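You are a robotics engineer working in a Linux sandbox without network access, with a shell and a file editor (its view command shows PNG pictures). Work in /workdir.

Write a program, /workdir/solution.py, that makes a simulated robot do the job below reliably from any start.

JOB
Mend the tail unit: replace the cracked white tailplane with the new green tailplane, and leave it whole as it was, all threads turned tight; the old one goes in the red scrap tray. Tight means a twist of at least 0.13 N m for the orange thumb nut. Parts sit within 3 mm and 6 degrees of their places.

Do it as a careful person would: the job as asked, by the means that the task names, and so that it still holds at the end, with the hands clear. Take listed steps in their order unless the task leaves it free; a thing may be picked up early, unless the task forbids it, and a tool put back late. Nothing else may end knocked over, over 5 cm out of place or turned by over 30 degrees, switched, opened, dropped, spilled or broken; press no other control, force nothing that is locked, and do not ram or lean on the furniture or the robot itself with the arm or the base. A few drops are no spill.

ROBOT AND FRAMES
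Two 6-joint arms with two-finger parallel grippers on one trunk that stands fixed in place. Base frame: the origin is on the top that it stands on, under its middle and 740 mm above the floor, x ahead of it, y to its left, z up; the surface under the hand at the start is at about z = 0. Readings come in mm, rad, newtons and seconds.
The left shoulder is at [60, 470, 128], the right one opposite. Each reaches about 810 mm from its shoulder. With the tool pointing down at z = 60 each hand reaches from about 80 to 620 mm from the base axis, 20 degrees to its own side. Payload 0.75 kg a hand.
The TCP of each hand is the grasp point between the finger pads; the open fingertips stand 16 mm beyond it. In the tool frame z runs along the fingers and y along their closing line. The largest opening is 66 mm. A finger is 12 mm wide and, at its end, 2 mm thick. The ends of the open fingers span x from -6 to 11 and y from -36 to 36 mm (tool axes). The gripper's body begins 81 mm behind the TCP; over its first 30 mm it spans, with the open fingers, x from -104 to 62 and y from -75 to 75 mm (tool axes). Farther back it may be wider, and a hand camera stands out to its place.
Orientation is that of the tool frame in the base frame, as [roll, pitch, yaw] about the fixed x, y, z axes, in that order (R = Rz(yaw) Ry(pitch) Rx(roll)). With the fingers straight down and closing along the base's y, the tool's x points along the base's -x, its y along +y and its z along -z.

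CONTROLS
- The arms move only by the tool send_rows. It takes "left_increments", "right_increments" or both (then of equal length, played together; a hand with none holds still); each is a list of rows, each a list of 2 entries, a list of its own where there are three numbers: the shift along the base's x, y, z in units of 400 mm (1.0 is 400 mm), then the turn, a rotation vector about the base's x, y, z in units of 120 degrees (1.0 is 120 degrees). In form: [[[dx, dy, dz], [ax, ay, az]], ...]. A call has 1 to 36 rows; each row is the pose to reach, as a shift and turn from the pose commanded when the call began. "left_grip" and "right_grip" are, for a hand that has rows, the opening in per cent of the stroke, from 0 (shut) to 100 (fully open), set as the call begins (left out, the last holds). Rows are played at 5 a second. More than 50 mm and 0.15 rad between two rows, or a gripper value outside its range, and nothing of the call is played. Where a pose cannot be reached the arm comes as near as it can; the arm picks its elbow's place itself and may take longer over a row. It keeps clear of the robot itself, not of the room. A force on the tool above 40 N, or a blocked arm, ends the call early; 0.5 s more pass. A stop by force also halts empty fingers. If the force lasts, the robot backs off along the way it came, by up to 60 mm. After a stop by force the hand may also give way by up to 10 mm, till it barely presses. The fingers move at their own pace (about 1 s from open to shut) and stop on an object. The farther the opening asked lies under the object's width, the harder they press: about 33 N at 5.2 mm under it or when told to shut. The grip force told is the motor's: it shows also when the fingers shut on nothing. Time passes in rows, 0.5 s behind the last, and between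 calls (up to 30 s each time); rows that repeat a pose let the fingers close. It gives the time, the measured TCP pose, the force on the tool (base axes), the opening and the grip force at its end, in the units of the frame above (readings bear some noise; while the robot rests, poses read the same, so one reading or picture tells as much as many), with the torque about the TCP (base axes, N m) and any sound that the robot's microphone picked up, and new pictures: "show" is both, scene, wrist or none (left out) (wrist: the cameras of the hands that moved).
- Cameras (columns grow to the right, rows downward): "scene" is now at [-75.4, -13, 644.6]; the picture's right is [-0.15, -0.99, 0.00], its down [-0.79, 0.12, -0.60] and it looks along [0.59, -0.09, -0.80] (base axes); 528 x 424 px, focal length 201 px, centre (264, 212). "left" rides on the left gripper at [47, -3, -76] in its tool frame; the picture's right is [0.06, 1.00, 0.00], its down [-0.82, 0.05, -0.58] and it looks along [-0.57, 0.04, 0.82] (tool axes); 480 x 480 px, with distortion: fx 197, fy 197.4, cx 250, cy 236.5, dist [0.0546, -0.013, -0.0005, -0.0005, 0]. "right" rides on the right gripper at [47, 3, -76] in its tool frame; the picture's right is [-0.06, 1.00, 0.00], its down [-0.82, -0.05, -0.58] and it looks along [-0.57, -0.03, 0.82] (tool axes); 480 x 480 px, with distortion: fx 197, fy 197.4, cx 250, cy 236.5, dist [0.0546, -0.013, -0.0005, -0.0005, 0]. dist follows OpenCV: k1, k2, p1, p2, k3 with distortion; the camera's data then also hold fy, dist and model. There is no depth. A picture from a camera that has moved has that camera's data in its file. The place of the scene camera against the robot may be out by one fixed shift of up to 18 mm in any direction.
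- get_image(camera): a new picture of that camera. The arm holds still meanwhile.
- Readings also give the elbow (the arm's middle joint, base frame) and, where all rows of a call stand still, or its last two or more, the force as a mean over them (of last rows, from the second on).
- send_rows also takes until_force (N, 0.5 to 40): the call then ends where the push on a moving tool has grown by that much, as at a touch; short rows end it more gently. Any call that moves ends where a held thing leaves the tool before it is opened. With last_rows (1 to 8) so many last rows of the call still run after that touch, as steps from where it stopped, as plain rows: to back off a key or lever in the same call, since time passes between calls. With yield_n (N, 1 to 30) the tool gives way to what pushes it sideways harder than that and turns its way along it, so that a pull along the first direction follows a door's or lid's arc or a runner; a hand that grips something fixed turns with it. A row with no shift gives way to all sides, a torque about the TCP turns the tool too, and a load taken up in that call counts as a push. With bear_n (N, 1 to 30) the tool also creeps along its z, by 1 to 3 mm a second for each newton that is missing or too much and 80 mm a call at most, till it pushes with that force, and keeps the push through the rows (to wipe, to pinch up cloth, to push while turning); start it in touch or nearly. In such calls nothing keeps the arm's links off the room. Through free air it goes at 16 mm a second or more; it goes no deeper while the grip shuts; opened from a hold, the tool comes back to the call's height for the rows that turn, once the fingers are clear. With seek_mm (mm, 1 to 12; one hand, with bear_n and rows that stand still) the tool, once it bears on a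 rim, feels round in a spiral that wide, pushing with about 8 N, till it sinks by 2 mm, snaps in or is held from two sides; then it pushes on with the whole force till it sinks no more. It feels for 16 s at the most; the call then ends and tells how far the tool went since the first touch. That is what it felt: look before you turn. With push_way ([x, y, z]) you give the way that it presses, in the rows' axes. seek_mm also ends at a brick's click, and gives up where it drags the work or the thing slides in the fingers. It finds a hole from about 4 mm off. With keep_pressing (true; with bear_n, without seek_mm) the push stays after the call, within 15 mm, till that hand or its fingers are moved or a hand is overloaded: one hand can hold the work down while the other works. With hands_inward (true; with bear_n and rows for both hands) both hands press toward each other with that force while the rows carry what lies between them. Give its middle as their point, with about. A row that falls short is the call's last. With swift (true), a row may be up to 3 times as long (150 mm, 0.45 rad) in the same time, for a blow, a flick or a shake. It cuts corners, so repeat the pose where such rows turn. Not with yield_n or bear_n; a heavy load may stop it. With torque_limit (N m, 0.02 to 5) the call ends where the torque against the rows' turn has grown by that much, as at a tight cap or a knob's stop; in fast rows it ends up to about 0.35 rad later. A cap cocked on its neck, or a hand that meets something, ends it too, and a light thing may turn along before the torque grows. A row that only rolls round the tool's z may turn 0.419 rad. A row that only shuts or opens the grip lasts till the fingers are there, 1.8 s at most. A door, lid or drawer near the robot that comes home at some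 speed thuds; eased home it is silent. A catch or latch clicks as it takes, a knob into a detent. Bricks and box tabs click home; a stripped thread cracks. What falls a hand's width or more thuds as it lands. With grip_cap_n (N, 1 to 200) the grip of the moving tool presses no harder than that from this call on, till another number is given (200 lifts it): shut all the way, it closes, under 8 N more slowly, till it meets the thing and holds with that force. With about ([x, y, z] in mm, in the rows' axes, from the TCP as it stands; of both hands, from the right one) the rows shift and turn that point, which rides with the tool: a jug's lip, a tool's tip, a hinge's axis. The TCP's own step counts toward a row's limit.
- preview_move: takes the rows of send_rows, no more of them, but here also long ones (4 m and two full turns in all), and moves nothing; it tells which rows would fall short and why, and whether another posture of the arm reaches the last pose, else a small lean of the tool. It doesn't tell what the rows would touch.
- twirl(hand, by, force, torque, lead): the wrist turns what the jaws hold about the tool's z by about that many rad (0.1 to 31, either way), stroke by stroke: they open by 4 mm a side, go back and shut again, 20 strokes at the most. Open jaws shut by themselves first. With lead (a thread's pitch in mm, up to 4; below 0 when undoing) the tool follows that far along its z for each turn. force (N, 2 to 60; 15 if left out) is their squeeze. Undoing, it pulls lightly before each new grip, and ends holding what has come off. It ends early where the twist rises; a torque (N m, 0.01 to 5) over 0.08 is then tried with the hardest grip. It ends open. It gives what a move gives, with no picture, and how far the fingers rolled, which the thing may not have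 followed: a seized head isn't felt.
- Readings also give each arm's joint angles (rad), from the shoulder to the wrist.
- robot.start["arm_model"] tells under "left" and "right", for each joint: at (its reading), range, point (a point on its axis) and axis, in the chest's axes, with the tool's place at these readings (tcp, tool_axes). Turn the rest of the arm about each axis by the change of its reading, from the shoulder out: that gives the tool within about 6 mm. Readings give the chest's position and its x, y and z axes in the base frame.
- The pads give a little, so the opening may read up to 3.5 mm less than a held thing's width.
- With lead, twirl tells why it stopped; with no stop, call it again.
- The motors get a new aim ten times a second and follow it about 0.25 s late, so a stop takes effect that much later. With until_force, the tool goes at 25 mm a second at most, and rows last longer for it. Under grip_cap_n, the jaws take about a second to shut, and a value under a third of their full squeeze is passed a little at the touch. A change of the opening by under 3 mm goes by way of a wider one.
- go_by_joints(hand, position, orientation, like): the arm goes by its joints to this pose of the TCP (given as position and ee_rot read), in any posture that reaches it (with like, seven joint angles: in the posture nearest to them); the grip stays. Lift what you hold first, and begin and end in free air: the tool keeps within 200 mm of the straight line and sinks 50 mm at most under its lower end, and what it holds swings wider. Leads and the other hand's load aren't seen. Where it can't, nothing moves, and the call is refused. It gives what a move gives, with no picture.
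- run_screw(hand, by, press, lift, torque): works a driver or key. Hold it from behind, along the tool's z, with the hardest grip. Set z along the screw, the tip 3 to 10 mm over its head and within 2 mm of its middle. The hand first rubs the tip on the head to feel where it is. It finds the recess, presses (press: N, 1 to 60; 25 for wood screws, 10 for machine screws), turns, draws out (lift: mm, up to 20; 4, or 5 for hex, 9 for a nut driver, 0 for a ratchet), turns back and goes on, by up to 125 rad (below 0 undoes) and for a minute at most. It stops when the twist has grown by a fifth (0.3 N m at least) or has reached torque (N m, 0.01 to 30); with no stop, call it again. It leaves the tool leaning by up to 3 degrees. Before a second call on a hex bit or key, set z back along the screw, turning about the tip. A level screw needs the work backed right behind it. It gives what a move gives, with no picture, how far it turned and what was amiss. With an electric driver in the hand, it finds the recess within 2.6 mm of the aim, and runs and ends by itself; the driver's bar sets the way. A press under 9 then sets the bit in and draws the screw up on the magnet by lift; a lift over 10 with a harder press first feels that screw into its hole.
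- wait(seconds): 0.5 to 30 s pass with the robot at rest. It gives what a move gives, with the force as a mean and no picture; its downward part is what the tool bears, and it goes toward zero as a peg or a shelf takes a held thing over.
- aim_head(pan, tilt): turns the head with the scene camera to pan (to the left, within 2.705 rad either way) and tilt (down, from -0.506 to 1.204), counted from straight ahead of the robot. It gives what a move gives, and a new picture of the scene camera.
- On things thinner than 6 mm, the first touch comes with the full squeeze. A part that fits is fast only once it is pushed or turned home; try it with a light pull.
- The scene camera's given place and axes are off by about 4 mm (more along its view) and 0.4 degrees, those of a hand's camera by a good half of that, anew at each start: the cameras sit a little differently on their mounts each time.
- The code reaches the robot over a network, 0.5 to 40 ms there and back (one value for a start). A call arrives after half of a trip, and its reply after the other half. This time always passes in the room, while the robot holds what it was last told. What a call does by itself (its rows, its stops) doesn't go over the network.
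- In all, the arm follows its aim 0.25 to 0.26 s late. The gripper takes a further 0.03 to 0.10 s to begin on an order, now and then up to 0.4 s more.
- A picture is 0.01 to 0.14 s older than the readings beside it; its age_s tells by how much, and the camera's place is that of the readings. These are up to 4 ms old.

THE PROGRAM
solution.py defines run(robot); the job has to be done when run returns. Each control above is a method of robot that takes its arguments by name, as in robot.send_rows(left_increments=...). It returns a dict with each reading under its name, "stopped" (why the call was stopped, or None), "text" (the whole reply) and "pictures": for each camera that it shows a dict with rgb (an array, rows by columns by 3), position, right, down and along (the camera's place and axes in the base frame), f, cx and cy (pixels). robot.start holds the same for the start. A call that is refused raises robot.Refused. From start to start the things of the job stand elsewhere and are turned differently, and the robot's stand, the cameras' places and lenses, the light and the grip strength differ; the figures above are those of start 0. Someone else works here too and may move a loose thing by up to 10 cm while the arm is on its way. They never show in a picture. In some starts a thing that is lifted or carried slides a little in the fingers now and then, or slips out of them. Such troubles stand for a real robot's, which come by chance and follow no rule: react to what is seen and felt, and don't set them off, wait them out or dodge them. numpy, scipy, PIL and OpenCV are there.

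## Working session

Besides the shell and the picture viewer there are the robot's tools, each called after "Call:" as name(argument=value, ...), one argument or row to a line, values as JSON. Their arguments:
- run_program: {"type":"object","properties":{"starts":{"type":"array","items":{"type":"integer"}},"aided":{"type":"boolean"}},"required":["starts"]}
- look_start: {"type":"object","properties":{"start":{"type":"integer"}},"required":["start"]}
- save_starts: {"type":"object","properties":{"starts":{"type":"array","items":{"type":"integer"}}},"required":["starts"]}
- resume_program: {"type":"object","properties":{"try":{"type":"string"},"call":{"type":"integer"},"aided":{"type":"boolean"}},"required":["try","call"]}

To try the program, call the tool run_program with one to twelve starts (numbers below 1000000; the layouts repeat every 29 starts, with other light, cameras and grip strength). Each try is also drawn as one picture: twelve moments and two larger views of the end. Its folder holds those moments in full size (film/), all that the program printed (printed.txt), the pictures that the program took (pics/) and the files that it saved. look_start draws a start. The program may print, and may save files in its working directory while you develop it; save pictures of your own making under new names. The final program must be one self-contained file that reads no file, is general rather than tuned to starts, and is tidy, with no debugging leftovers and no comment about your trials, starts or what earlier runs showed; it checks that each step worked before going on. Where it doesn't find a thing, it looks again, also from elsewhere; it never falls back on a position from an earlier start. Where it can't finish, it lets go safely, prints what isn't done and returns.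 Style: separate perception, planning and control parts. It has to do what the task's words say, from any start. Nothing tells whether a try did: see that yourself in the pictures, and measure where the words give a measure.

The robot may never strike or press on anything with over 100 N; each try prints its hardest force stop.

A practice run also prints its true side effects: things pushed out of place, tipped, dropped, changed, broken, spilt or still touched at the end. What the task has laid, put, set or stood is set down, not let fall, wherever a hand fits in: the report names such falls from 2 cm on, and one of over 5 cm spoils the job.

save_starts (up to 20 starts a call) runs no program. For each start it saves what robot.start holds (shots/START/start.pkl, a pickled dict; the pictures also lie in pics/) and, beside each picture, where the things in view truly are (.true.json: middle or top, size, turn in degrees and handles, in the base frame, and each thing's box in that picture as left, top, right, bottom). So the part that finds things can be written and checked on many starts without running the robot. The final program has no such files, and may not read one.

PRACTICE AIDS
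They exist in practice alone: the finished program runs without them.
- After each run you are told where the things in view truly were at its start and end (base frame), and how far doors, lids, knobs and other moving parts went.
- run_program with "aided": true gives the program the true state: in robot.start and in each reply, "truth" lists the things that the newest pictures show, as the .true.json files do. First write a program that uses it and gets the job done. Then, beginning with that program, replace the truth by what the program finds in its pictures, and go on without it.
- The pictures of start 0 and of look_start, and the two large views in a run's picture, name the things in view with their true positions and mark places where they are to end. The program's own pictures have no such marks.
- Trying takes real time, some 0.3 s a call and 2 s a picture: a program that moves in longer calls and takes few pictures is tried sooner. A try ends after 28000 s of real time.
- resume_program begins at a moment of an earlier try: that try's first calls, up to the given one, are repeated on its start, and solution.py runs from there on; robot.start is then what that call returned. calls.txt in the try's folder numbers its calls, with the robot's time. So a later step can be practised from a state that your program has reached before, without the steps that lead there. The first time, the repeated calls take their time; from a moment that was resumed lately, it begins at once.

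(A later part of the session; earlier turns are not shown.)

```bash
cd /workdir && cat src/c_things.py src/d_plan.py
```

```text
# ----------------------------------------------------------------------------
# Perception: the things of the job (a thing's frame lies in the middle of its top)
# ----------------------------------------------------------------------------

NUT_HEIGHT = 14.0
PLANE_THICKNESS = 7.0
HOLES = np.array([[0.0, -26.0, 0.0], [0.0, 26.0, 0.0]])
STUD_RADIUS = 2.5
STUD_HEIGHT = 19.0
TRAY_HEIGHT = 30.0
TRAY_FLOOR = 4.0
WORK_AREA = np.array([[-260.0, -540.0], [220.0, 540.0]])
CELL = 2.5


def ring(radius, count=48):
    angles = np.linspace(0, 2 * math.pi, count, endpoint=False)
    return radius * np.column_stack([np.cos(angles), np.sin(angles)])


def mirrored(half):
    """A counter-clockwise outline from its half on the side of positive y."""
    half = np.array(half, float)
    return np.vstack([half, half[::-1] * [1, -1]])


def hue_mask(image, hues, saturation, brightness):
    hue, strength, value = np.moveaxis(cv2.cvtColor(cv2.GaussianBlur(image, (0, 0), 0.8), cv2.COLOR_RGB2HSV), 2, 0)
    return ((hue - hues[0]) % 360 < hues[1] - hues[0]) & (strength > saturation) & (value > brightness)


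def orange(image):
    return hue_mask(image, (11, 30), 0.55, 45)


def red(image):
    return hue_mask(image, (-10, 11), 0.55, 40)


def green(image):
    return hue_mask(image, (62, 100), 0.55, 35)


def white(image):
    return ~hue_mask(image, (0, 360), 0.42, 0) & (image[..., 0] > np.maximum(image[..., 2], 105))


def dark(image):
    return cv2.GaussianBlur(image, (0, 0), 0.8).max(2) < 62


class Shape:
    """An upright prism of one colour. `contrast` weighs red, green and blue so that it stands out."""

    def __init__(self, corners, sides, colour, contrast, holes=(), painted=None):
        self.corners, self.colour, self.contrast = corners, colour, np.float32(contrast)
        points, outward, lows = [], [], []
        for number, (first, last) in enumerate(zip(corners, np.roll(corners, -1, 0))):
            count = math.ceil(length(last - first) / 4)
            points += [first + (last - first) * (k + 0.5) / count for k in range(count)]
            outward += [unit(last - first)[::-1] * [1, -1]] * count
            lows += [sides[number != painted]] * count
        for centre, radius in holes:
            points += list(centre + ring(radius, 20))
            outward += list(-ring(1.0, 20))
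            lows += [sides[0]] * 20
        self.points = np.column_stack([points, np.full(len(points), sides[0])])
        self.outward = np.column_stack([outward, np.zeros(len(points))])
        self.lows = np.array(lows)

    def edges(self, frame, eye):
        """Points of the outline as seen from the eye, and their directions."""
        facing = ((carry(inverse(frame), eye) - self.points) * self.outward).sum(1) > 0
        points = np.column_stack([self.points[:, :2], np.where(facing, self.lows, self.points[:, 2])])
        return carry(frame, points), np.cross(self.outward, [0, 0, 1]) @ frame[:3, :3].T

    def layers(self, image):
        """A layer in which the shape is bright, and the places where fingers may hide it."""
        return image @ self.contrast, dark(image)

    def fit(self, view, guess, play, reach=8.0):
        """The frame that lays the outline on the picture's edges, or None.

        `play` tells how far each shift and turn (in the guess's axes) may differ from the guess.
        """
        layer, hidden = self.layers(view.image)
        play = np.maximum(play, [0.01] * 3 + [1e-4] * 3)
        step = np.zeros(6)

        def placed(trial):
            return guess @ pose(turn(trial[3:]), trial[:3])

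        for reach in (reach, (reach + 3) / 2, 3.0, 2.5):
            frame = placed(step)
            points, ways = self.edges(frame, view.pose[:3, 3])
            pixels, normals = view.outline(points, ways)
            found, slope = find_steps(layer, pixels, normals, reach)
            visible = view.shows(pixels) & (sample(np.float32(hidden), pixels + 2 * normals) < 0.5)
            clear = visible & (slope > 6)
            if clear.sum() < 20:
                return None
            local = carry(inverse(frame), points)

            def misfit(trial):
                gaps = ((found - view.project(carry(placed(trial), local))) * normals).sum(1)
                return np.r_[gaps * clear, 0.3 * trial / play]

            result = least_squares(misfit, step, loss="soft_l1" if reach > 3 else "cauchy", f_scale=reach / 6,
                                   x_scale=np.minimum(play, [1, 1, 1, 0.02, 0.02, 0.02]), max_nfev=12)
            step = result.x
        agreeing = (clear & (np.abs(result.fun[:-6]) < 0.9)).sum()
        self.share = agreeing / visible.sum()
        return placed(step) if agreeing >= max(20, 0.6 * visible.sum()) else None

    def stencils(self, yaw):
        """The shape from above, and a band around it, as weights."""
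        corners = carry(flat([0, 0, 0], yaw), np.column_stack([self.corners, 0 * self.corners[:, 0]]))[:, :2] / CELL
        half = np.ceil(np.abs(corners).max(0)).astype(int) + 6
        inside = np.zeros(2 * half + 1, np.uint8)
        cv2.fillPoly(inside, [np.int32(16 * (corners + half)[:, ::-1])], 1, shift=4)
        distance = ndi.distance_transform_edt(1 - inside)
        band = (distance > 1.5) & (distance < 4.5)
        return np.float32(inside / inside.sum()), np.float32(band / band.sum())

    def search(self, view, heights):
        """The rough frame at which the shape lies level anywhere in the picture, or None."""
        colour = self.colour(view.image)
        evidence = np.float32(colour) - (~colour & ~dark(view.image))
        xs, ys = (np.arange(low, high, CELL) for low, high in WORK_AREA.T)
        best, found = 0.75, None
        for height in heights:
            pixels = view.project(np.stack(np.meshgrid(xs, ys, [height], indexing="ij"), -1)[:, :, 0])
            above = np.float32(sample(evidence, pixels) * view.shows(pixels))
            for yaw in np.radians(np.arange(-180, 180, 5)):
                inside, band = (cv2.filter2D(above, -1, weights, borderType=cv2.BORDER_CONSTANT)
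                                for weights in self.stencils(yaw))
                scores = np.minimum(inside, -band) + 0.2 * (inside - band)
                row, column = np.unravel_index(scores.argmax(), scores.shape)
                if scores[row, column] > best:
                    best, found = scores[row, column], flat([xs[row], ys[column], height], yaw)
        self.score = best  #D
        return found


class Studs(Shape):
    """Bright upright studs; the frame lies in the face that they rise from."""

    def __init__(self, feet, height, contrast):
        super().__init__(ring(STUD_RADIUS, 20), (height - 0.5, 0.0), None, contrast)
        self.feet, self.height = feet, height

    def edges(self, frame, eye):
        points, ways = [], []
        for foot in (frame @ flat(foot) for foot in self.feet):
            ends, turns = super().edges(foot, eye)
            across = unit(np.cross(eye - foot[:3, 3], foot[:3, 2]))
            rises = np.outer(np.arange(1.0, self.height - 1), foot[:3, 2])
            points += [ends] + [foot[:3, 3] + side * STUD_RADIUS * across + rises for side in (-1, 1)]
            ways += [turns] + [np.tile(side * foot[:3, 2], (len(rises), 1)) for side in (-1, 1)]
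        return np.vstack(points), np.vstack(ways)

    def layers(self, image):
        return 16 * np.sqrt(np.minimum(image @ self.contrast, 150)), np.zeros(image.shape[:2])


PLANE_OUTLINE = [(26, 40), (20, 127.5), (2, 130), (-11, 124), (-19, 100), (-26, 40)]
PLANE_HOLES = [(hole[:2], 2.8) for hole in HOLES]
NUT = Shape(ring(10.35), (-0.25, -9.5), orange, (1, -1, 0))
OLD_PLANE = Shape(mirrored(PLANE_OUTLINE), (0, -PLANE_THICKNESS), white, (0.7, 0.3, 0), holes=PLANE_HOLES)
NEW_PLANE = Shape(mirrored([(12, 128.5)] + PLANE_OUTLINE[2:]), (0, -PLANE_THICKNESS), green, (-0.5, 1, -0.5),
                  holes=PLANE_HOLES, painted=9)
BARE_STUDS = Studs(HOLES, STUD_HEIGHT, (1, 0, 0))
STUD_END = Studs(np.zeros((1, 3)), STUD_HEIGHT - PLANE_THICKNESS, (0, 0, 1))
TRAY = Shape(mirrored([(52.5, 150), (47.5, 155), (-47.5, 155), (-52.5, 150)]), (0, -TRAY_HEIGHT), red, (1, -1, 0))


def find_nuts(view, heights):
    """The frames of all upright nuts whose tops lie at one of these heights."""
    labels, count = ndi.label(orange(view.image))
    nuts = []
    for number in range(1, count + 1):
        rows, columns = np.nonzero(labels == number)
        if len(rows) < 25:
            continue
        fits = []
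        for height in heights:
            guess = flat(view.on_plane([columns.mean(), rows.mean()], height - 5)[0] + [0, 0, 5])
            pixels = view.project(NUT.edges(guess, view.pose[:3, 3])[0])
            size = len(rows) / max(cv2.contourArea(np.float32(pixels)), 1)
            inside = ((guess[:2, 3] > WORK_AREA[0]) & (guess[:2, 3] < WORK_AREA[1])).all()
            frame = NUT.fit(view, guess, [20, 20, 0, 0, 0, 0], 5) if inside and 0.55 < size < 1.3 else None
            if frame is not None:
                fits.append((NUT.share, frame))
        if fits:
            nuts.append(max(fits, key=lambda fit: fit[0])[1])
    return nuts


def nut_pair(view, height):
    """The frame between two nuts that stand as far apart as the studs, or None."""
    for one, other in itertools.combinations(find_nuts(view, [height]), 2):
        apart = (one - other)[:3, 3] * np.sign((one - other)[1, 3])
        if abs(length(apart) - length(HOLES[1] - HOLES[0])) < 3:
            return flat((one + other)[:3, 3] / 2, math.atan2(-apart[0], apart[1]))
    return None


def is_bare(view, spot, radius):
    """Whether the picture shows nothing but board around this spot."""
    disc = np.vstack([ring(share * radius, 24) for share in (0.2, 0.4, 0.6, 0.8, 1.0)]) + spot[:2, 3]
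    pixels = view.project(np.column_stack([disc, np.full(len(disc), BOARD_TOP)]))
    colours = sample(ndi.median_filter(view.image, (5, 5, 1)), pixels)
    return (view.shows(pixels) & (colours[:, 2] > colours[:, 0]) & (colours[:, 2] > 0.8 * colours[:, 1])).mean() > 0.97


# ----------------------------------------------------------------------------
# Planning: grasps, places and the choice of the arm (in the board's frame)
# ----------------------------------------------------------------------------

STUDS_ON_BOARD = np.array([-20.0, 0.0])
SADDLE_TOP = 79.0
PLANE_TOP = SADDLE_TOP + PLANE_THICKNESS
NUT_TOP = PLANE_TOP + NUT_HEIGHT
PITCH = 0.8
THREAD = 6 * 2 * math.pi
CLEAR_HEIGHT = 175.0
NUT_OPENING = 34.0


def over(thing, height, yaw=0.0):
    """The tool pose with the fingers straight down, this far above a thing's top."""
    return downward(thing[:3, 3] + [0, 0, height], yaw)


def home(arm):
    return downward([20, 280 * arm.sign, 230])


def lookouts(arm):
    """Poses from which the hand's camera sees its half of the board and the table around it."""
    return [downward([x, y * arm.sign, 260]) for x, y in ((0, 250), (-70, 230), (-50, 130), (-130, 130), (-130, 330))]


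def nearest_arm(arms, *places):
    return min(arms, key=lambda arm: max(arm.distance_to(place) for place in places))


def parking_spots(arm):
    """Places for a nut on the arm's side of the board, the best first."""
    return [flat([x, y * arm.sign, BOARD_TOP + NUT_HEIGHT]) for x in (-35, -100, 30) for y in (200, 260, 320)]


def strain(arm, *poses):
    """How near the arm comes to its limits at these poses and when lifted clear above them."""
    worst = 0.0
    for goal in poses + tuple(raised(goal, CLEAR_HEIGHT - goal[2, 3]) for goal in poses):
        angles = arm.angles_at(goal)
        short = length(offset(arm.board @ goal, arm.chain.forward(angles)[0])[:3]) / 30 - 1
        worst = max(worst, short, 1.1 - angles[ELBOW], abs(angles[BEND] - 1.1) - 0.9, abs(wrapped(angles[WRIST])) - 2.5)
    return worst


def plane_grasp(arms, plane, target):
    """The arm, and its tool pose in the plane's frame, that can take a plane to the target.

    The fingers span the chord beside the boom. The hand leans outward, which lengthens its reach.
    """
    options = []
    for arm, end, lean in itertools.product(arms, (1, -1), (0.25, 0.4, 0.55)):
        grasp = pose(turn([-end * lean, 0, 0]), [0, 16 * end, 5.5]) @ downward([0, 0, 0], -end * math.pi / 2)
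        cost = 10 * strain(arm, plane @ grasp, target @ grasp) + lean + (end * arm.sign * target[1, 1] < 0)
        options.append((cost, arm, grasp))
    return min(options, key=lambda option: option[0])[1:]


def tray_place(tray, plane):
    """Where a plane lies in the middle of the tray, turned as little as possible."""
    yaw = yaw_of(plane) + wrapped(2 * (yaw_of(tray) - yaw_of(plane))) / 2
    return flat(tray[:3, 3] + [0, 0, TRAY_FLOOR + PLANE_THICKNESS - TRAY_HEIGHT], yaw)
```

```bash
cd /workdir && cat src/e_arm.py src/f_job.py
```

```text
# ----------------------------------------------------------------------------
# Control: one arm
# ----------------------------------------------------------------------------

MOVING_JOINTS = [0, 1, 3, 4, 5, 6]
SHOULDER, ELBOW, BEND, WRIST = 1, 2, 4, 5
WRIST_RANGE = 2.9
STROKE = 66.0


class Trouble(Exception):
    """A step did not go as planned."""


class Chain:
    """The arm's kinematics in the base frame. The wrist's angle counts clockwise from above."""

    def __init__(self, start, side):
        model = start["arm_model"][side]
        chest = pose(orthonormal(np.array(start["chest axes"]).T), start["chest position"])
        axes = unit(np.array(model["axis"])[MOVING_JOINTS]) @ chest[:3, :3].T
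        self.points = carry(chest, np.array(model["point"])[MOVING_JOINTS])
        self.tool = chest @ pose(orthonormal(np.array(model["tool_axes"]).T), model["tcp"])
        self.signs = np.r_[np.ones(WRIST), np.sign(axes[WRIST] @ self.tool[:3, 2])]
        self.axes = axes * self.signs[:, None]
        self.home = self.angles_of(model["at"])

    def angles_of(self, readings):
        return np.array(readings)[MOVING_JOINTS] * self.signs

    def forward(self, angles):
        """The tool's pose and its Jacobian."""
        frame, axes, points = np.eye(4), [], []
        for axis, point, rotation in zip(self.axes, self.points, turn(self.axes * (angles - self.home)[:, None])):
            axes.append(frame[:3, :3] @ axis)
            points.append(carry(frame, point))
            frame = frame @ pose(rotation, point - rotation @ point)
        frame, axes = frame @ self.tool, np.array(axes)
        return frame, np.vstack([np.cross(axes, frame[:3, 3] - np.array(points)).T, axes.T])

    def solve(self, goal, angles, still_shoulder=False):
        """Joint angles for a pose. With the shoulder kept still, the tool leans a little instead."""
        angles = np.array(angles, float)
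        weights = np.array([1, 1, 0.15, 25, 25, 25]) if still_shoulder else np.ones(6)
        for _ in range(25):
            frame, jacobian = self.forward(angles)
            if still_shoulder:
                jacobian[:, SHOULDER] = 0
            step = np.linalg.lstsq(jacobian * weights[:, None], offset(goal, frame) * weights, rcond=None)[0]
            angles += step / max(1.0, np.abs(step).max() / 0.4)
            angles[ELBOW] = max(angles[ELBOW], 0.3)
            if np.abs(step).max() < 1e-4:
                break
        return angles

    def command_for(self, angles, ways=0.0):
        """What the soft joints must be told in order to end at these angles, moving these ways."""
        wrist = carry(self.forward(angles)[0], [0, 0, -150])
        reach = (length((wrist - self.points[SHOULDER])[:2]) - 400) / 100
        sag = np.array([0, -19 - 5.4 * reach, -6.9 - 1.35 * reach, 0, 0.4 + 1.1 * reach, 0])
        play = np.array([2.1, 16.5 + 4.1 * reach, 7.5, 1.0, 3.5, 2.5])
        return angles + (sag + play * ways) / 1000


class Arm:
    """Moves one hand in the board's frame.

    `error` is what the hand's camera last showed to lie between the true pose and the one
    that is read. `command` holds the joint angles of the pose that the robot aims at.
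    """

    def __init__(self, robot, side):
        self.robot, self.side = robot, side
        self.sign = 1 if side == "left" else -1
        self.chain = Chain(robot.start, side)
        self.mount = CAMERA_MOUNT[side]
        self.board = np.eye(4)
        self.error = np.zeros(6)
        self.take(robot.start)
        self.command = self.angles

    def take(self, reply):
        """Notes the readings of a reply."""
        self.reply = reply
        self.reading = pose(Rotation.from_euler("xyz", reply[self.side + "_ee_rot"]).as_matrix(),
                            reply[self.side + "_position"])
        self.angles = self.chain.solve(self.reading, self.chain.angles_of(reply[self.side + "_joint angles"]))
        self.opening = reply[self.side + "_grip_width"]
        self.twist = reply[self.side + "_wrist_torque"][2]
        self.stopped = reply["stopped"]
        self.seen = None

    @property
    def pose(self):
        return displaced(inverse(self.board) @ self.reading, self.error)

    def miss(self, goal):
        return offset(goal, self.pose)

    def shift_board(self, cell):
        """Moves the board's frame by whole grid cells, and takes the hand's misplacement into it."""
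        self.board = shifted(self.board, cell - self.error[:3])
        self.error[:3] = 0
        self.seen = None

    def distance_to(self, frame):
        """How far a place lies from the shoulder, seen from above."""
        return length((carry(self.board, frame[:3, 3]) - self.chain.points[SHOULDER])[:2])

    def angles_at(self, goal, near=None, still_shoulder=False):
        return self.chain.solve(self.board @ displaced(goal, -self.error), self.angles if near is None else near,
                                still_shoulder)

    def aim_anew(self):
        """In free air: aims at the present pose outright, so that the command is known exactly."""
        command = self.chain.command_for(self.angles)
        goal = self.chain.forward(command)[0]
        self.take(self.robot.go_by_joints(
            hand=self.side, position=goal[:3, 3].tolist(), like=list(self.reply[self.side + "_joint angles"]),
            orientation=Rotation.from_matrix(goal[:3, :3]).as_euler("xyz").tolist()))
        self.command = command

    def play(self, commands, opening=None, look=False, **options):
        """Sends joint commands as rows."""
        origin = self.chain.forward(self.command)[0]
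        gap = offset(self.chain.forward(commands[0])[0], origin)
        lead_in = np.linspace(self.command, commands[0], 2 + int(max(length(gap[:3]) / 40, length(gap[3:]) / 0.13)))
        steps = [offset(self.chain.forward(command)[0], origin) for command in list(lead_in[1:-1]) + commands]
        options[self.side + "_increments"] = [[(step[:3] / 400).tolist(), (step[3:] / math.radians(120)).tolist()]
                                              for step in steps]
        if opening is not None:
            options[self.side + "_grip"] = float(np.clip(100 * opening / STROKE, 0, 100))
        if look:
            options["show"] = "wrist"
        self.take(self.robot.send_rows(**options))
        self.command = self.angles if self.stopped else commands[-1]
        if self.stopped:
            raise Trouble(self.stopped)

    def path(self, goal, stride, still_shoulder):
        """Joint commands that take the tool along the straight line to the goal."""
        start = self.pose
        whole = offset(goal, start)
        count = max(1, math.ceil(max(length(whole[:3]) / stride, length(whole[3:]) / 0.09)))
        angles, commands = self.angles, []
        for number in range(1, count + 1):
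            following = self.angles_at(displaced(start, whole * number / count), angles, still_shoulder)
            ways = np.clip((following - angles) * count / 0.001, -1, 1)
            if number == 1 and count > 1:
                commands.append(self.chain.command_for(angles, ways))
            commands.append(self.chain.command_for(following, ways))
            angles = following
        return commands

    def move(self, goal, stride=22.0, still_shoulder=False, **options):
        """Goes straight to the goal; the wrist first turns the long way round where it must."""
        wrist = self.angles_at(goal)[WRIST]
        if abs(wrist) > WRIST_RANGE + 0.1:
            self.roll_to(wrapped(wrist))
        commands = self.path(goal, stride, still_shoulder)
        while len(commands) > 30:
            self.play(commands[:30])
            commands = self.path(goal, stride, still_shoulder)
        self.play(commands + commands[-1:], **options)

    def settle(self, goal, within=0.6, height=1.5, tries=6):
        """Repeats small moves until the tool stands at the goal; tells whether it does."""
        for _ in range(tries):
            miss = self.miss(goal)
            if length(miss[:2]) < within and abs(miss[2]) < height and abs(miss[5]) < 0.012:
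                return True
            self.move(goal, stride=5, still_shoulder=length(miss[:3]) < 8 and length(miss[3:5]) < 0.025)
        return False

    def grip(self, opening, force=200, **options):
        self.play([self.command] * 2, opening=opening, grip_cap_n=force, **options)

    def hold_for(self, goal, sink=0.0):
        """The command that keeps the hand at the goal, leaning down by `sink`, with the wrist as it is."""
        angles, lower = self.angles_at(goal), self.angles_at(raised(goal, -sink))
        command = self.chain.command_for(lower, np.clip((lower - angles) / 0.0005, -1, 1))
        return np.r_[command[:WRIST], self.command[WRIST]]

    def roll(self, angle, pace=0.4, hold=None, **options):
        """Turns the wrist alone, clockwise from above, while the other joints keep their command."""
        hold = self.command if hold is None else hold
        shares = np.linspace(0, 1, max(1, math.ceil(abs(angle) / pace)) + 1)
        commands = [hold + angle * share * np.eye(6)[WRIST] for share in shares]
        waiting = [self.command] * 2 if "opening" in options else []
        self.play(waiting + commands + commands[-1:], **options)

    def roll_to(self, angle, **options):
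        self.roll(angle - self.command[WRIST], **options)

    def travel(self, goal, **options):
        """Up, across above everything on the board, and down to the goal."""
        height = max(CLEAR_HEIGHT, goal[2, 3])
        if self.pose[2, 3] < CLEAR_HEIGHT - 10:
            self.move(raised(self.pose, CLEAR_HEIGHT - self.pose[2, 3]))
        if goal[2, 3] < height - 1:
            self.move(raised(goal, height - goal[2, 3]))
        self.move(goal, **options)

    def look(self):
        """A picture from where the hand rests. The grid in it renews the hand's true pose."""
        if self.seen is None:
            if self.side not in (self.reply.get("pictures") or {}):
                self.play([self.command], look=True)
            view = View(self.reply["pictures"][self.side])
            view.pose = self.pose @ self.mount
            found = GridFit(view).solve()
            view.located = found is not None
            if view.located:
                view.pose = found
                self.error = offset(found @ inverse(self.mount), inverse(self.board) @ self.reading)
            self.seen = view
        return self.seen


# ----------------------------------------------------------------------------
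# Control: the job, step by step
# ----------------------------------------------------------------------------

LEVEL = [8, 8, 0, 0, 0, 0.1]
UPRIGHT = [5, 5, 0, 0, 0, 0]
PLANE_IN_HAND = [1.5, 6, 2, 0.15, 0.03, 0.02]
NUT_DEPTH = 4.0
TIGHT = 0.18


class Job:
    def __init__(self, robot):
        self.robot = robot
        self.arms = [Arm(robot, "left"), Arm(robot, "right")]
        self.saddle = self.tray = self.old_plane = self.new_plane = None
        self.nuts = []
        self.screwed = [THREAD, THREAD]

    # Looking

    def anchor(self, arm):
        """Ties the arm's view of the grid to the cell in which the two nuts stand."""
        for place in [None] + lookouts(arm)[2:] + lookouts(arm)[:2]:
            if place is not None:
                arm.travel(place, look=True)
            pair = nut_pair(arm.look(), NUT_TOP) if arm.look().located else None
            if pair is not None:
                cell = np.r_[GRID * np.round((pair[:2, 3] - STUDS_ON_BOARD) / GRID), 0]
                arm.shift_board(cell)
                return shifted(pair, -cell - [0, 0, NUT_TOP - SADDLE_TOP])
        raise Trouble("the tail unit is not in sight")

    def survey(self):
        board = flat(np.r_[sum(arm.reading[:2, 3] for arm in self.arms) / 2, 0])
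        for arm in self.arms:
            mount = measure_mount(View(self.robot.start["pictures"][arm.side]), arm.side, arm.opening)
            arm.mount = arm.mount if mount is None else mount
            arm.board = board
            arm.aim_anew()
            self.saddle = self.anchor(arm)
            board = arm.board
            arm.travel(home(arm))
            note(arm.side, 'mount', mount is not None, 'board', board[:2, 3], arm.error, fr(self.saddle))  #D
        self.nuts = [self.stud(number, NUT_HEIGHT) for number in (0, 1)]
        self.old_plane = raised(self.saddle, PLANE_THICKNESS)

    def stud(self, number, height=0.0):
        """The place on a stud this far above the plane."""
        return self.saddle @ flat(HOLES[number] + [0, 0, PLANE_THICKNESS + height])

    def see(self, arm, shape, guess, play, reach=8.0):
        """A thing's frame, from a picture taken where the hand rests."""
        found = shape.fit(arm.look(), guess, play, reach)
        note('  see', NAMES[shape], arm.side[0], arm.look().located, fr(found), 'share %.2f' % getattr(shape, 'share', 0), near_truth(arm, shape, guess))  #D
        if found is None:
            raise Trouble("a thing is not where it was expected")
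        return found

    def search(self, arms, shape, heights, near):
        """Looks for a flat thing from one lookout after the other, the nearest first."""
        places = [(arm, place) for arm in arms for place in lookouts(arm)]
        for arm, place in sorted(places, key=lambda item: length(item[1][:2, 3] - near[:2])):
            self.use(arm).travel(place, look=True)
            rough = shape.search(arm.look(), heights)
            found = None if rough is None else shape.fit(arm.look(), rough, LEVEL)
            note('  search', NAMES[shape], arm.side[0], arm.look().located, fr(rough), '%.2f' % shape.score, fr(found))  #D
            if found is not None:
                return found
        raise Trouble("a thing is nowhere in sight")

    # Moving

    def use(self, arm):
        """Takes the other hand out of the way."""
        for other in self.arms:
            if other is not arm and length(other.miss(home(other))[:3]) > 30:
                other.travel(home(other))
        return arm

    def lower_over_studs(self, arm, seat, rise, held, locate):
        """Lowers a held thing to its seat. `rise` is its height above the seat when it meets the studs' tips."""
        for _ in range(8):
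            hover = raised(seat, rise + 1.5)
            arm.move(hover @ inverse(held), stride=6, look=True)
            held = locate(held)
            goal = hover @ inverse(held)
            arm.settle(goal, within=0.3, height=0.7)
            show(arm, 'hover', goal)  #D
            arm.move(raised(goal, -7), stride=1.5, still_shoulder=True)
            show(arm, 'probe', goal)  #D
            if arm.miss(goal)[2] > 3.3:
                arm.move(seat @ inverse(held), stride=3, look=True)
                return locate(held)
            arm.move(raised(goal, 4), stride=3)
        raise Trouble("it does not go over the studs")

    # The nuts

    def face_nut(self, arm, nut, home):
        """Brings the open fingers round a nut, leaning toward where it belongs."""
        toward = (home - nut)[:3, 3] * [1, 1, 0]
        goal = over(shifted(nut, toward * min(1.0, 0.7 / max(length(toward), 0.01))), NUT_DEPTH, yaw_of(arm.pose))
        arm.settle(goal, within=1.0, height=1.3)
        return goal

    def clasp_nut(self, arm, force=200):
        arm.grip(0, force)
        if not 17 < arm.opening < 22:
            raise Trouble("the nut is not between the fingers")

    def unscrew(self, number):
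        arm = self.use(nearest_arm(self.arms, self.nuts[number]))
        arm.travel(over(self.nuts[number], 75), opening=NUT_OPENING)
        arm.roll_to(WRIST_RANGE, look=True)
        nut = self.see(arm, NUT, self.nuts[number], UPRIGHT)
        arm.move(over(nut, 25, yaw_of(arm.pose)), look=True)
        nut = home = self.see(arm, NUT, nut, UPRIGHT)
        while True:
            goal = self.face_nut(arm, nut, home)
            self.clasp_nut(arm, 25)
            hold = arm.hold_for(goal)
            if self.screwed[number] >= THREAD:
                arm.roll(-0.5, pace=0.06, hold=hold)
                hold = None
            arm.roll_to(-WRIST_RANGE, hold=hold)
            show(arm, 'undone', goal)  #D
            self.screwed[number] -= 2 * WRIST_RANGE
            nut[2, 3] = NUT_TOP + PITCH * (THREAD - max(self.screwed[number], 0)) / (2 * math.pi)
            if self.screwed[number] < -3:
                break
            arm.roll_to(WRIST_RANGE, opening=NUT_OPENING, look=True)
            nut = self.nuts[number] = self.see(arm, NUT, nut, UPRIGHT)
        held = inverse(arm.pose) @ flat(nut[:3, 3], yaw_of(arm.pose))
        arm.move(raised(arm.pose, 14), stride=4, look=True)
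        self.old_plane = self.see(arm, OLD_PLANE, self.old_plane, [3, 3, 3, 0.05, 0.05, 0.05])
        return arm, held

    def park(self, arm, number, held):
        for spot in parking_spots(arm):
            arm.travel(raised(spot, CLEAR_HEIGHT - 30) @ inverse(held), look=True)
            note('  bare', spot[:2, 3], is_bare(arm.look(), spot, 32))  #D
            if is_bare(arm.look(), spot, 32):
                break
        arm.move(raised(spot, 15) @ inverse(held), look=True)
        held = self.nut_in_hand(arm, held)
        arm.move(raised(spot, -0.5) @ inverse(held), stride=4)
        show(arm, 'parked', spot @ inverse(held))  #D
        arm.grip(NUT_OPENING)
        arm.move(raised(arm.pose, 35), stride=10, look=True)
        self.nuts[number] = self.see(arm, NUT, spot, UPRIGHT)

    def nut_in_hand(self, arm, held):
        arm.look()
        note('  free', fr(inverse(arm.pose) @ self.see(arm, NUT, arm.pose @ held, [3, 1, 5, 0, 0, 0])), held[:3, 3])  #D
        return inverse(arm.pose) @ self.see(arm, NUT, arm.pose @ held, [3, 1, 0, 0, 0, 0])

    def take_off_nut(self, number):
        arm, held = self.unscrew(number)
        self.park(arm, number, held)

    def pick_nut(self, arm, number):
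        arm.travel(over(self.nuts[number], 110), opening=NUT_OPENING, look=True)
        nut = self.see(arm, NUT, self.nuts[number], UPRIGHT)
        arm.move(over(nut, 25), look=True)
        nut = self.see(arm, NUT, nut, UPRIGHT)
        arm.move(over(nut, NUT_DEPTH), stride=5)
        arm.settle(over(nut, NUT_DEPTH), within=0.8, height=1.0)
        self.clasp_nut(arm)
        return self.nut_in_hand(arm, inverse(arm.pose) @ nut)

    def put_on_nut(self, number):
        stud = self.stud(number)
        arm = self.use(nearest_arm(self.arms, self.nuts[number], stud))
        held = self.pick_nut(arm, number)
        arm.travel(over(shifted(stud, [14, 0, 0]), 50), look=True)
        stud = flat(self.see(arm, STUD_END, stud, UPRIGHT, 4)[:3, 3])
        loose = NUT_HEIGHT + PITCH * THREAD / (2 * math.pi)
        held = self.lower_over_studs(arm, raised(stud, loose - 1), STUD_HEIGHT - PLANE_THICKNESS + NUT_HEIGHT - loose + 1,
                                     held, lambda guess: self.nut_in_hand(arm, guess))
        self.nuts[number] = raised(stud, loose)
        self.screwed[number] = 0.0
        self.screw_on(arm, number)

    def regrip(self, arm, number, home):
        """Opens, turns the wrist back and takes the nut again; returns the command that bears down on it."""
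        arm.roll_to(-WRIST_RANGE, opening=NUT_OPENING, look=True)
        self.nuts[number][2, 3] = NUT_TOP + PITCH * max(THREAD - self.screwed[number], 0) / (2 * math.pi)
        self.nuts[number] = self.see(arm, NUT, self.nuts[number], UPRIGHT)
        goal = self.face_nut(arm, self.nuts[number], home)
        self.clasp_nut(arm)
        return arm.hold_for(goal, sink=1.0)

    def screw_on(self, arm, number):
        home = self.nuts[number].copy()
        while self.screwed[number] < THREAD - 3.1:
            hold = self.regrip(arm, number, home)
            angle = min(2 * WRIST_RANGE, THREAD - 3 - self.screwed[number])
            arm.roll(angle, hold=hold)
            self.screwed[number] += angle
            show(arm, 'screwed')  #D
        hold, twists = self.regrip(arm, number, home), []
        for _ in range(120):
            if arm.command[WRIST] > WRIST_RANGE - 0.2:
                hold = self.regrip(arm, number, home)
            idle = np.median(twists[:9]) if len(twists) > 8 else 0.04
            if len(twists) > 2 and np.mean(twists[-3:]) - idle > TIGHT:
                break
            step = 0.05 if len(twists) > 1 and np.mean(twists[-2:]) - idle > 0.05 else 0.2
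            arm.roll(step, pace=step / 3, hold=hold)
            hold = None
            self.screwed[number] += step
            twists.append(arm.twist)
            note('   step %.2f' % (self.screwed[number] - THREAD), arm.twist, dq(arm)[WRIST], arm.pose[:3, 3], arm.opening)  #D
        else:
            raise Trouble("the nut does not come tight")
        arm.grip(NUT_OPENING)
        arm.move(raised(arm.pose, 40), stride=10, look=True)
        self.new_plane = self.see(arm, NEW_PLANE, self.new_plane, LEVEL)
        self.saddle = raised(self.new_plane, -PLANE_THICKNESS)

    # The planes

    def pick_plane(self, arm, grasp, shape, plane):
        arm.travel(raised(plane @ grasp, CLEAR_HEIGHT - plane[2, 3]), opening=STROKE, look=True)
        plane = self.see(arm, shape, plane, LEVEL)
        arm.move(raised(plane @ grasp, 30), look=True)
        plane = self.see(arm, shape, plane, LEVEL)
        arm.move(plane @ grasp, stride=7)
        arm.settle(plane @ grasp, within=1.0, height=1.2)
        arm.grip(0, look=True)
        if not 47 < arm.opening < 54:
            raise Trouble("the plane is not between the fingers")
        held = self.plane_in_hand(arm, shape, inverse(arm.pose) @ plane)
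        arm.move(raised(arm.pose, 32), stride=3, look=True)
        return self.plane_in_hand(arm, shape, held)

    def plane_in_hand(self, arm, shape, held):
        arm.look()
        found = inverse(arm.pose) @ self.see(arm, shape, arm.pose @ held, PLANE_IN_HAND)
        note('  slid', fr(inverse(held) @ found))  #D
        return found

    def scrap_old_plane(self):
        self.tray = self.search(self.arms, TRAY, [BOARD_TOP + TRAY_HEIGHT], home(self.arms[1])[:3, 3])
        arm, grasp = plane_grasp(self.arms, self.old_plane, tray_place(self.tray, self.old_plane))
        note('grasp', arm.side, fr(grasp))  #D
        held = self.pick_plane(self.use(arm), grasp, OLD_PLANE, self.old_plane)
        self.saddle = raised(self.old_plane, -PLANE_THICKNESS)
        for height in (CLEAR_HEIGHT - 20, 45):
            goal = raised(tray_place(self.tray, self.old_plane), height) @ inverse(held)
            arm.travel(goal, look=True) if height > 100 else arm.move(goal, look=True)
            held = self.plane_in_hand(arm, OLD_PLANE, held)
            self.tray = self.see(arm, TRAY, self.tray, LEVEL)
        place = tray_place(self.tray, self.old_plane)
        arm.move(raised(place, 2) @ inverse(held), stride=6)
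        show(arm, 'in tray', place @ inverse(held))  #D
        arm.grip(60)
        arm.move(raised(arm.pose, 60), stride=10, look=True)
        self.old_plane = self.see(arm, OLD_PLANE, place, [8, 8, 3, 0.05, 0.05, 0.1])

    def fit_new_plane(self):
        self.new_plane = self.search(self.arms, NEW_PLANE, [36.0], home(self.arms[0])[:3, 3])
        seat = raised(self.saddle, PLANE_THICKNESS)
        arm, grasp = plane_grasp(self.arms, self.new_plane, seat)
        note('grasp', arm.side, fr(grasp))  #D
        held = self.pick_plane(self.use(arm), grasp, NEW_PLANE, self.new_plane)
        arm.travel(seat @ flat([-52, -25, 55]) @ inverse(held), look=True)
        self.saddle = self.see(arm, BARE_STUDS, self.saddle, LEVEL, 5)
        held = self.plane_in_hand(arm, NEW_PLANE, held)
        seat = raised(self.saddle, PLANE_THICKNESS)
        arm.move(raised(seat, STUD_HEIGHT + 12) @ inverse(held), stride=10)
        held = self.lower_over_studs(arm, seat, STUD_HEIGHT, held,
                                     lambda guess: self.plane_in_hand(arm, NEW_PLANE, guess))
        arm.grip(STROKE)
        arm.move(raised(arm.pose, 40), stride=8, look=True)
        self.new_plane = self.see(arm, NEW_PLANE, seat, [3, 3, 5, 0.1, 0.1, 0.1])
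        self.saddle = flat(self.new_plane[:3, 3] * [1, 1, 0] + [0, 0, SADDLE_TOP], yaw_of(self.new_plane))
        self.new_plane = raised(self.saddle, PLANE_THICKNESS)

    def run(self):
        self.survey()
        for step in (lambda: self.take_off_nut(0), lambda: self.take_off_nut(1), self.scrap_old_plane,
                     self.fit_new_plane, lambda: self.put_on_nut(0), lambda: self.put_on_nut(1)):
            step()
            note('STEP DONE', self.arms[0].reply['clock'], self.arms[1].reply['clock'])  #D
            snapshot(self)  #D
        self.use(None)
```

```bash
cd /workdir && cat src/dbg.py full.py n.sh last.py mkstate.py state.py | cut -c1-220; cat data.py; ls runs
```

```text
import pickle, traceback, time
np.set_printoptions(precision=2, suppress=True, linewidth=200)
LOG = []; NOTES = []
def note(*a):
    NOTES.append('[%d] ' % len(LOG) + ' '.join(str(x) for x in a))
class Spy:
    def __init__(self, robot):
        self._r = robot; self.start = robot.start; self.Refused = robot.Refused
        LOG.append(('start', {}, robot.start))
    def __getattr__(self, name):
        f = getattr(self._r, name)
        def g(**kw):
            r = f(**kw)
            if name != 'preview_move': LOG.append((name, kw, r))
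            return r
        return g
def dump():
    pickle.dump(LOG, open('log.pkl', 'wb')); open('notes.txt', 'w').write('\n'.join(NOTES) + '\n')
def truth(r, name):
    return [t for t in (r.get('truth') or []) if name in t['name']]
def show(arm, tag, goal=None):
    p = arm.pose
    m = arm.miss(goal) if goal is not None else np.zeros(6)
    note(tag, arm.side[0], 'at', p[:3, 3], 'tilt', np.degrees(p[:2, 2]), 'yaw %.1f' % math.degrees(yaw_of(p)), 'miss', m[:3], np.degrees(m[3:]), 'F', arm.reply[arm.side + '_force'], 'Mz', arm.reply[arm.side + '_wrist_tor
def extra(r):
    return ' | '.join(l for l in r['text'].split('\n') if not any(l.startswith(k) for k in ('left_', 'right_', 'chest', 'head', 'clock', 'truth')))
def run(robot):
    try:
        experiment(Spy(robot))
    except Exception:
        note(traceback.format_exc()); print("EXC", traceback.format_exc().splitlines()[-1])
    finally:
        dump()
def dq(A): return np.round(1000 * (A.command - A.angles)).astype(int)
def tru(A, *names):
    b = [t for t in LOG[0][2].get('truth') or [] if 'board' in t['name']]
    b = np.r_[b[0]['centre'][:2], 0] if b else np.zeros(3)
    return [(t['name'].split()[-1][:4], (np.array(t['centre']) - b).tolist(), t['yaw'], t['tilt']) for n in names for t in truth(A.reply, n) if 'centre' in t]
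def fr(F):
    return None if F is None else '%s %s' % (F[:3, 3], np.degrees(turn_of(F[:3, :3])))
NAMES = {NUT: 'nut', OLD_PLANE: 'white', NEW_PLANE: 'green', TRAY: 'tray', BARE_STUDS: 'boom', STUD_END: 'boom '}
def near_truth(A, shape, guess):
    t = tru(A, NAMES[shape].strip())
    return min(t, key=lambda x: length(np.array(x[1]) - guess[:3, 3]))[1:] if t else None
def snapshot(job):
    d = {k: v for k, v in job.__dict__.items() if k not in ('robot', 'arms')}
    d['arms'] = [{k: getattr(a, k) for k in ('board', 'mount', 'error')} for a in job.arms]
    SNAPS.append((len(LOG) - 1, pickle.loads(pickle.dumps(d)))); pickle.dump(SNAPS, open('snaps.pkl', 'wb'))
SNAPS = []
def experiment(robot):
    Job(robot).run()
#!/bin/bash
grep -v STATE /workdir/runs/$1*/notes.txt -h | sed "s/\[ *-\?0\. *-\?0\. *-\?0\.\]//g; s/  */ /g; s/\[ /[/g; s/ \]/]/g; s/\.0,/,/g; s/\.0\]/]/g; s/'//g" | cut -c1-${2:-220}
import sys
from data import *
ims=[]
for a in sys.argv[1:]:
    run,_,idx=a.partition(':'); L=pickle.load(open('runs/'+run+'/log.pkl','rb'))
    for i in ([int(x) for x in idx.split(',')] if idx else [max(k+1 for k,e in enumerate(L) if e[2].get('pictures'))]):
        for c,p in (L[i-1][2].get('pictures') or {}).items():
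            im=np.ascontiguousarray(p['rgb'] if c=='scene' else p['rgb'][::-1,::-1]); cv2.putText(im,'%s %d %s'%(run,i,c),(4,16),0,0.55,(255,255,0),2); ims.append(im)
sheet(ims,min(3,len(ims)),'tmp/s.png')
import sys,pickle,glob
out={}
for run in sys.argv[1:]:
    L=pickle.load(open(run+'/log.pkl','rb')); st=L[0][2]
    state=eval([l for l in open(run+'/notes.txt') if 'STATE' in l][-1].split('STATE ')[1])
    keep={k:st[k] for k in ('arm_model','chest axes','chest position')}
    keep['truth']=[t for t in st.get('truth') or [] if 'board' in t['name']]
    out[run]=(keep,state)
open('state.py','w').write('STATES = '+repr(out)+'''
def restore(robot):
    keep, state = STATES[RUN]
    robot.start = {**robot.start, **keep}; LOG[0] = ('start', {}, robot.start)
    arms = {s: Arm(robot, s) for s in ('left', 'right')}
    for s, a in arms.items():
        a.board, a.mount, a.error = (np.array(x) for x in state[s]); a.aim_anew()
    return arms['left'], arms['right']
''')
STATES = {'runs/013_start0': ({'arm_model': {'left': {'at': [1.054, 0.34139, 0.0, 0.90338, 0.00035, 1.91148, 1.05348], 'range': [[-3.05433, 3.05433], [-1.81514, 1.22173], [0.0, 0.0], [0.03491, 3.10669], [-3.05433, 3.0543
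def restore(robot):
    keep, state = STATES[RUN]
    robot.start = {**robot.start, **keep}; LOG[0] = ('start', {}, robot.start)
    arms = {s: Arm(robot, s) for s in ('left', 'right')}
    for s, a in arms.items():
        a.board, a.mount, a.error = (np.array(x) for x in state[s]); a.aim_anew()
    return arms['left'], arms['right']
from core import *
from tools import *
import json,glob,os
np.set_printoptions(precision=2, suppress=True, linewidth=200)
def board(s):
    t=json.load(open(f'/workdir/shots/{s%29}/pics/000_scene.true.json'))['things']
    b=[x for x in t if 'board' in x['name']][0]['centre']; return flat([b[0],b[1],0])
def views(run,locate=True):
    """(index, side, view, reply) of all hand pictures of a run"""
    s=int(run.rstrip('/').split('start')[1].split('_')[0]); B=board(s)
    L=pickle.load(open(run+'/log.pkl','rb')); out=[]
    for i,e in enumerate(L):
        r=e[-1]
        if not isinstance(r,dict): continue
        for c,p in (r.get('pictures') or {}).items():
            if c=='scene': continue
            v=View(p); v.pose=inverse(B)@v.pose; v.located=False
            if locate:
                f=GridFit(v).solve()
                if f is not None: v.pose=f; v.located=True
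            out.append((i,c,v,r))
    return out
def startviews(s):
    st=load(s); out=[]
    for c in ('left','right'):
        v=View(st['pictures'][c]); v.pose=inverse(board(s))@v.pose; f=GridFit(v).solve(); v.located=f is not None
        if v.located: v.pose=f
        out.append((0,c,v,st))
    return out
def ortho(v,centre,z,half,res=0.25):
    xs=np.arange(half[0],-half[0],-res)+centre[0]; ys=np.arange(half[1],-half[1],-res)+centre[1]
    X,Y=np.meshgrid(xs,ys,indexing='ij'); P=np.stack([X,Y,np.full_like(X,z)],-1)
    px=v.project(P).astype(np.float32)
    return np.clip(cv2.remap(v.image,px[...,0],px[...,1],cv2.INTER_CUBIC),0,255).astype(np.uint8)
002_start1
004_start0
005_start0
005_start3
005_start4
006_start0
007_start0
007_start3
008_start3
009_start0
010_start0
011_start0
011_start3
012_start0
012_start4
013_start0
013_start4
014_start0
015_start0
016_start0
017_start0
017_start13
017_start28
017_start3
017_start4
017_start9
```

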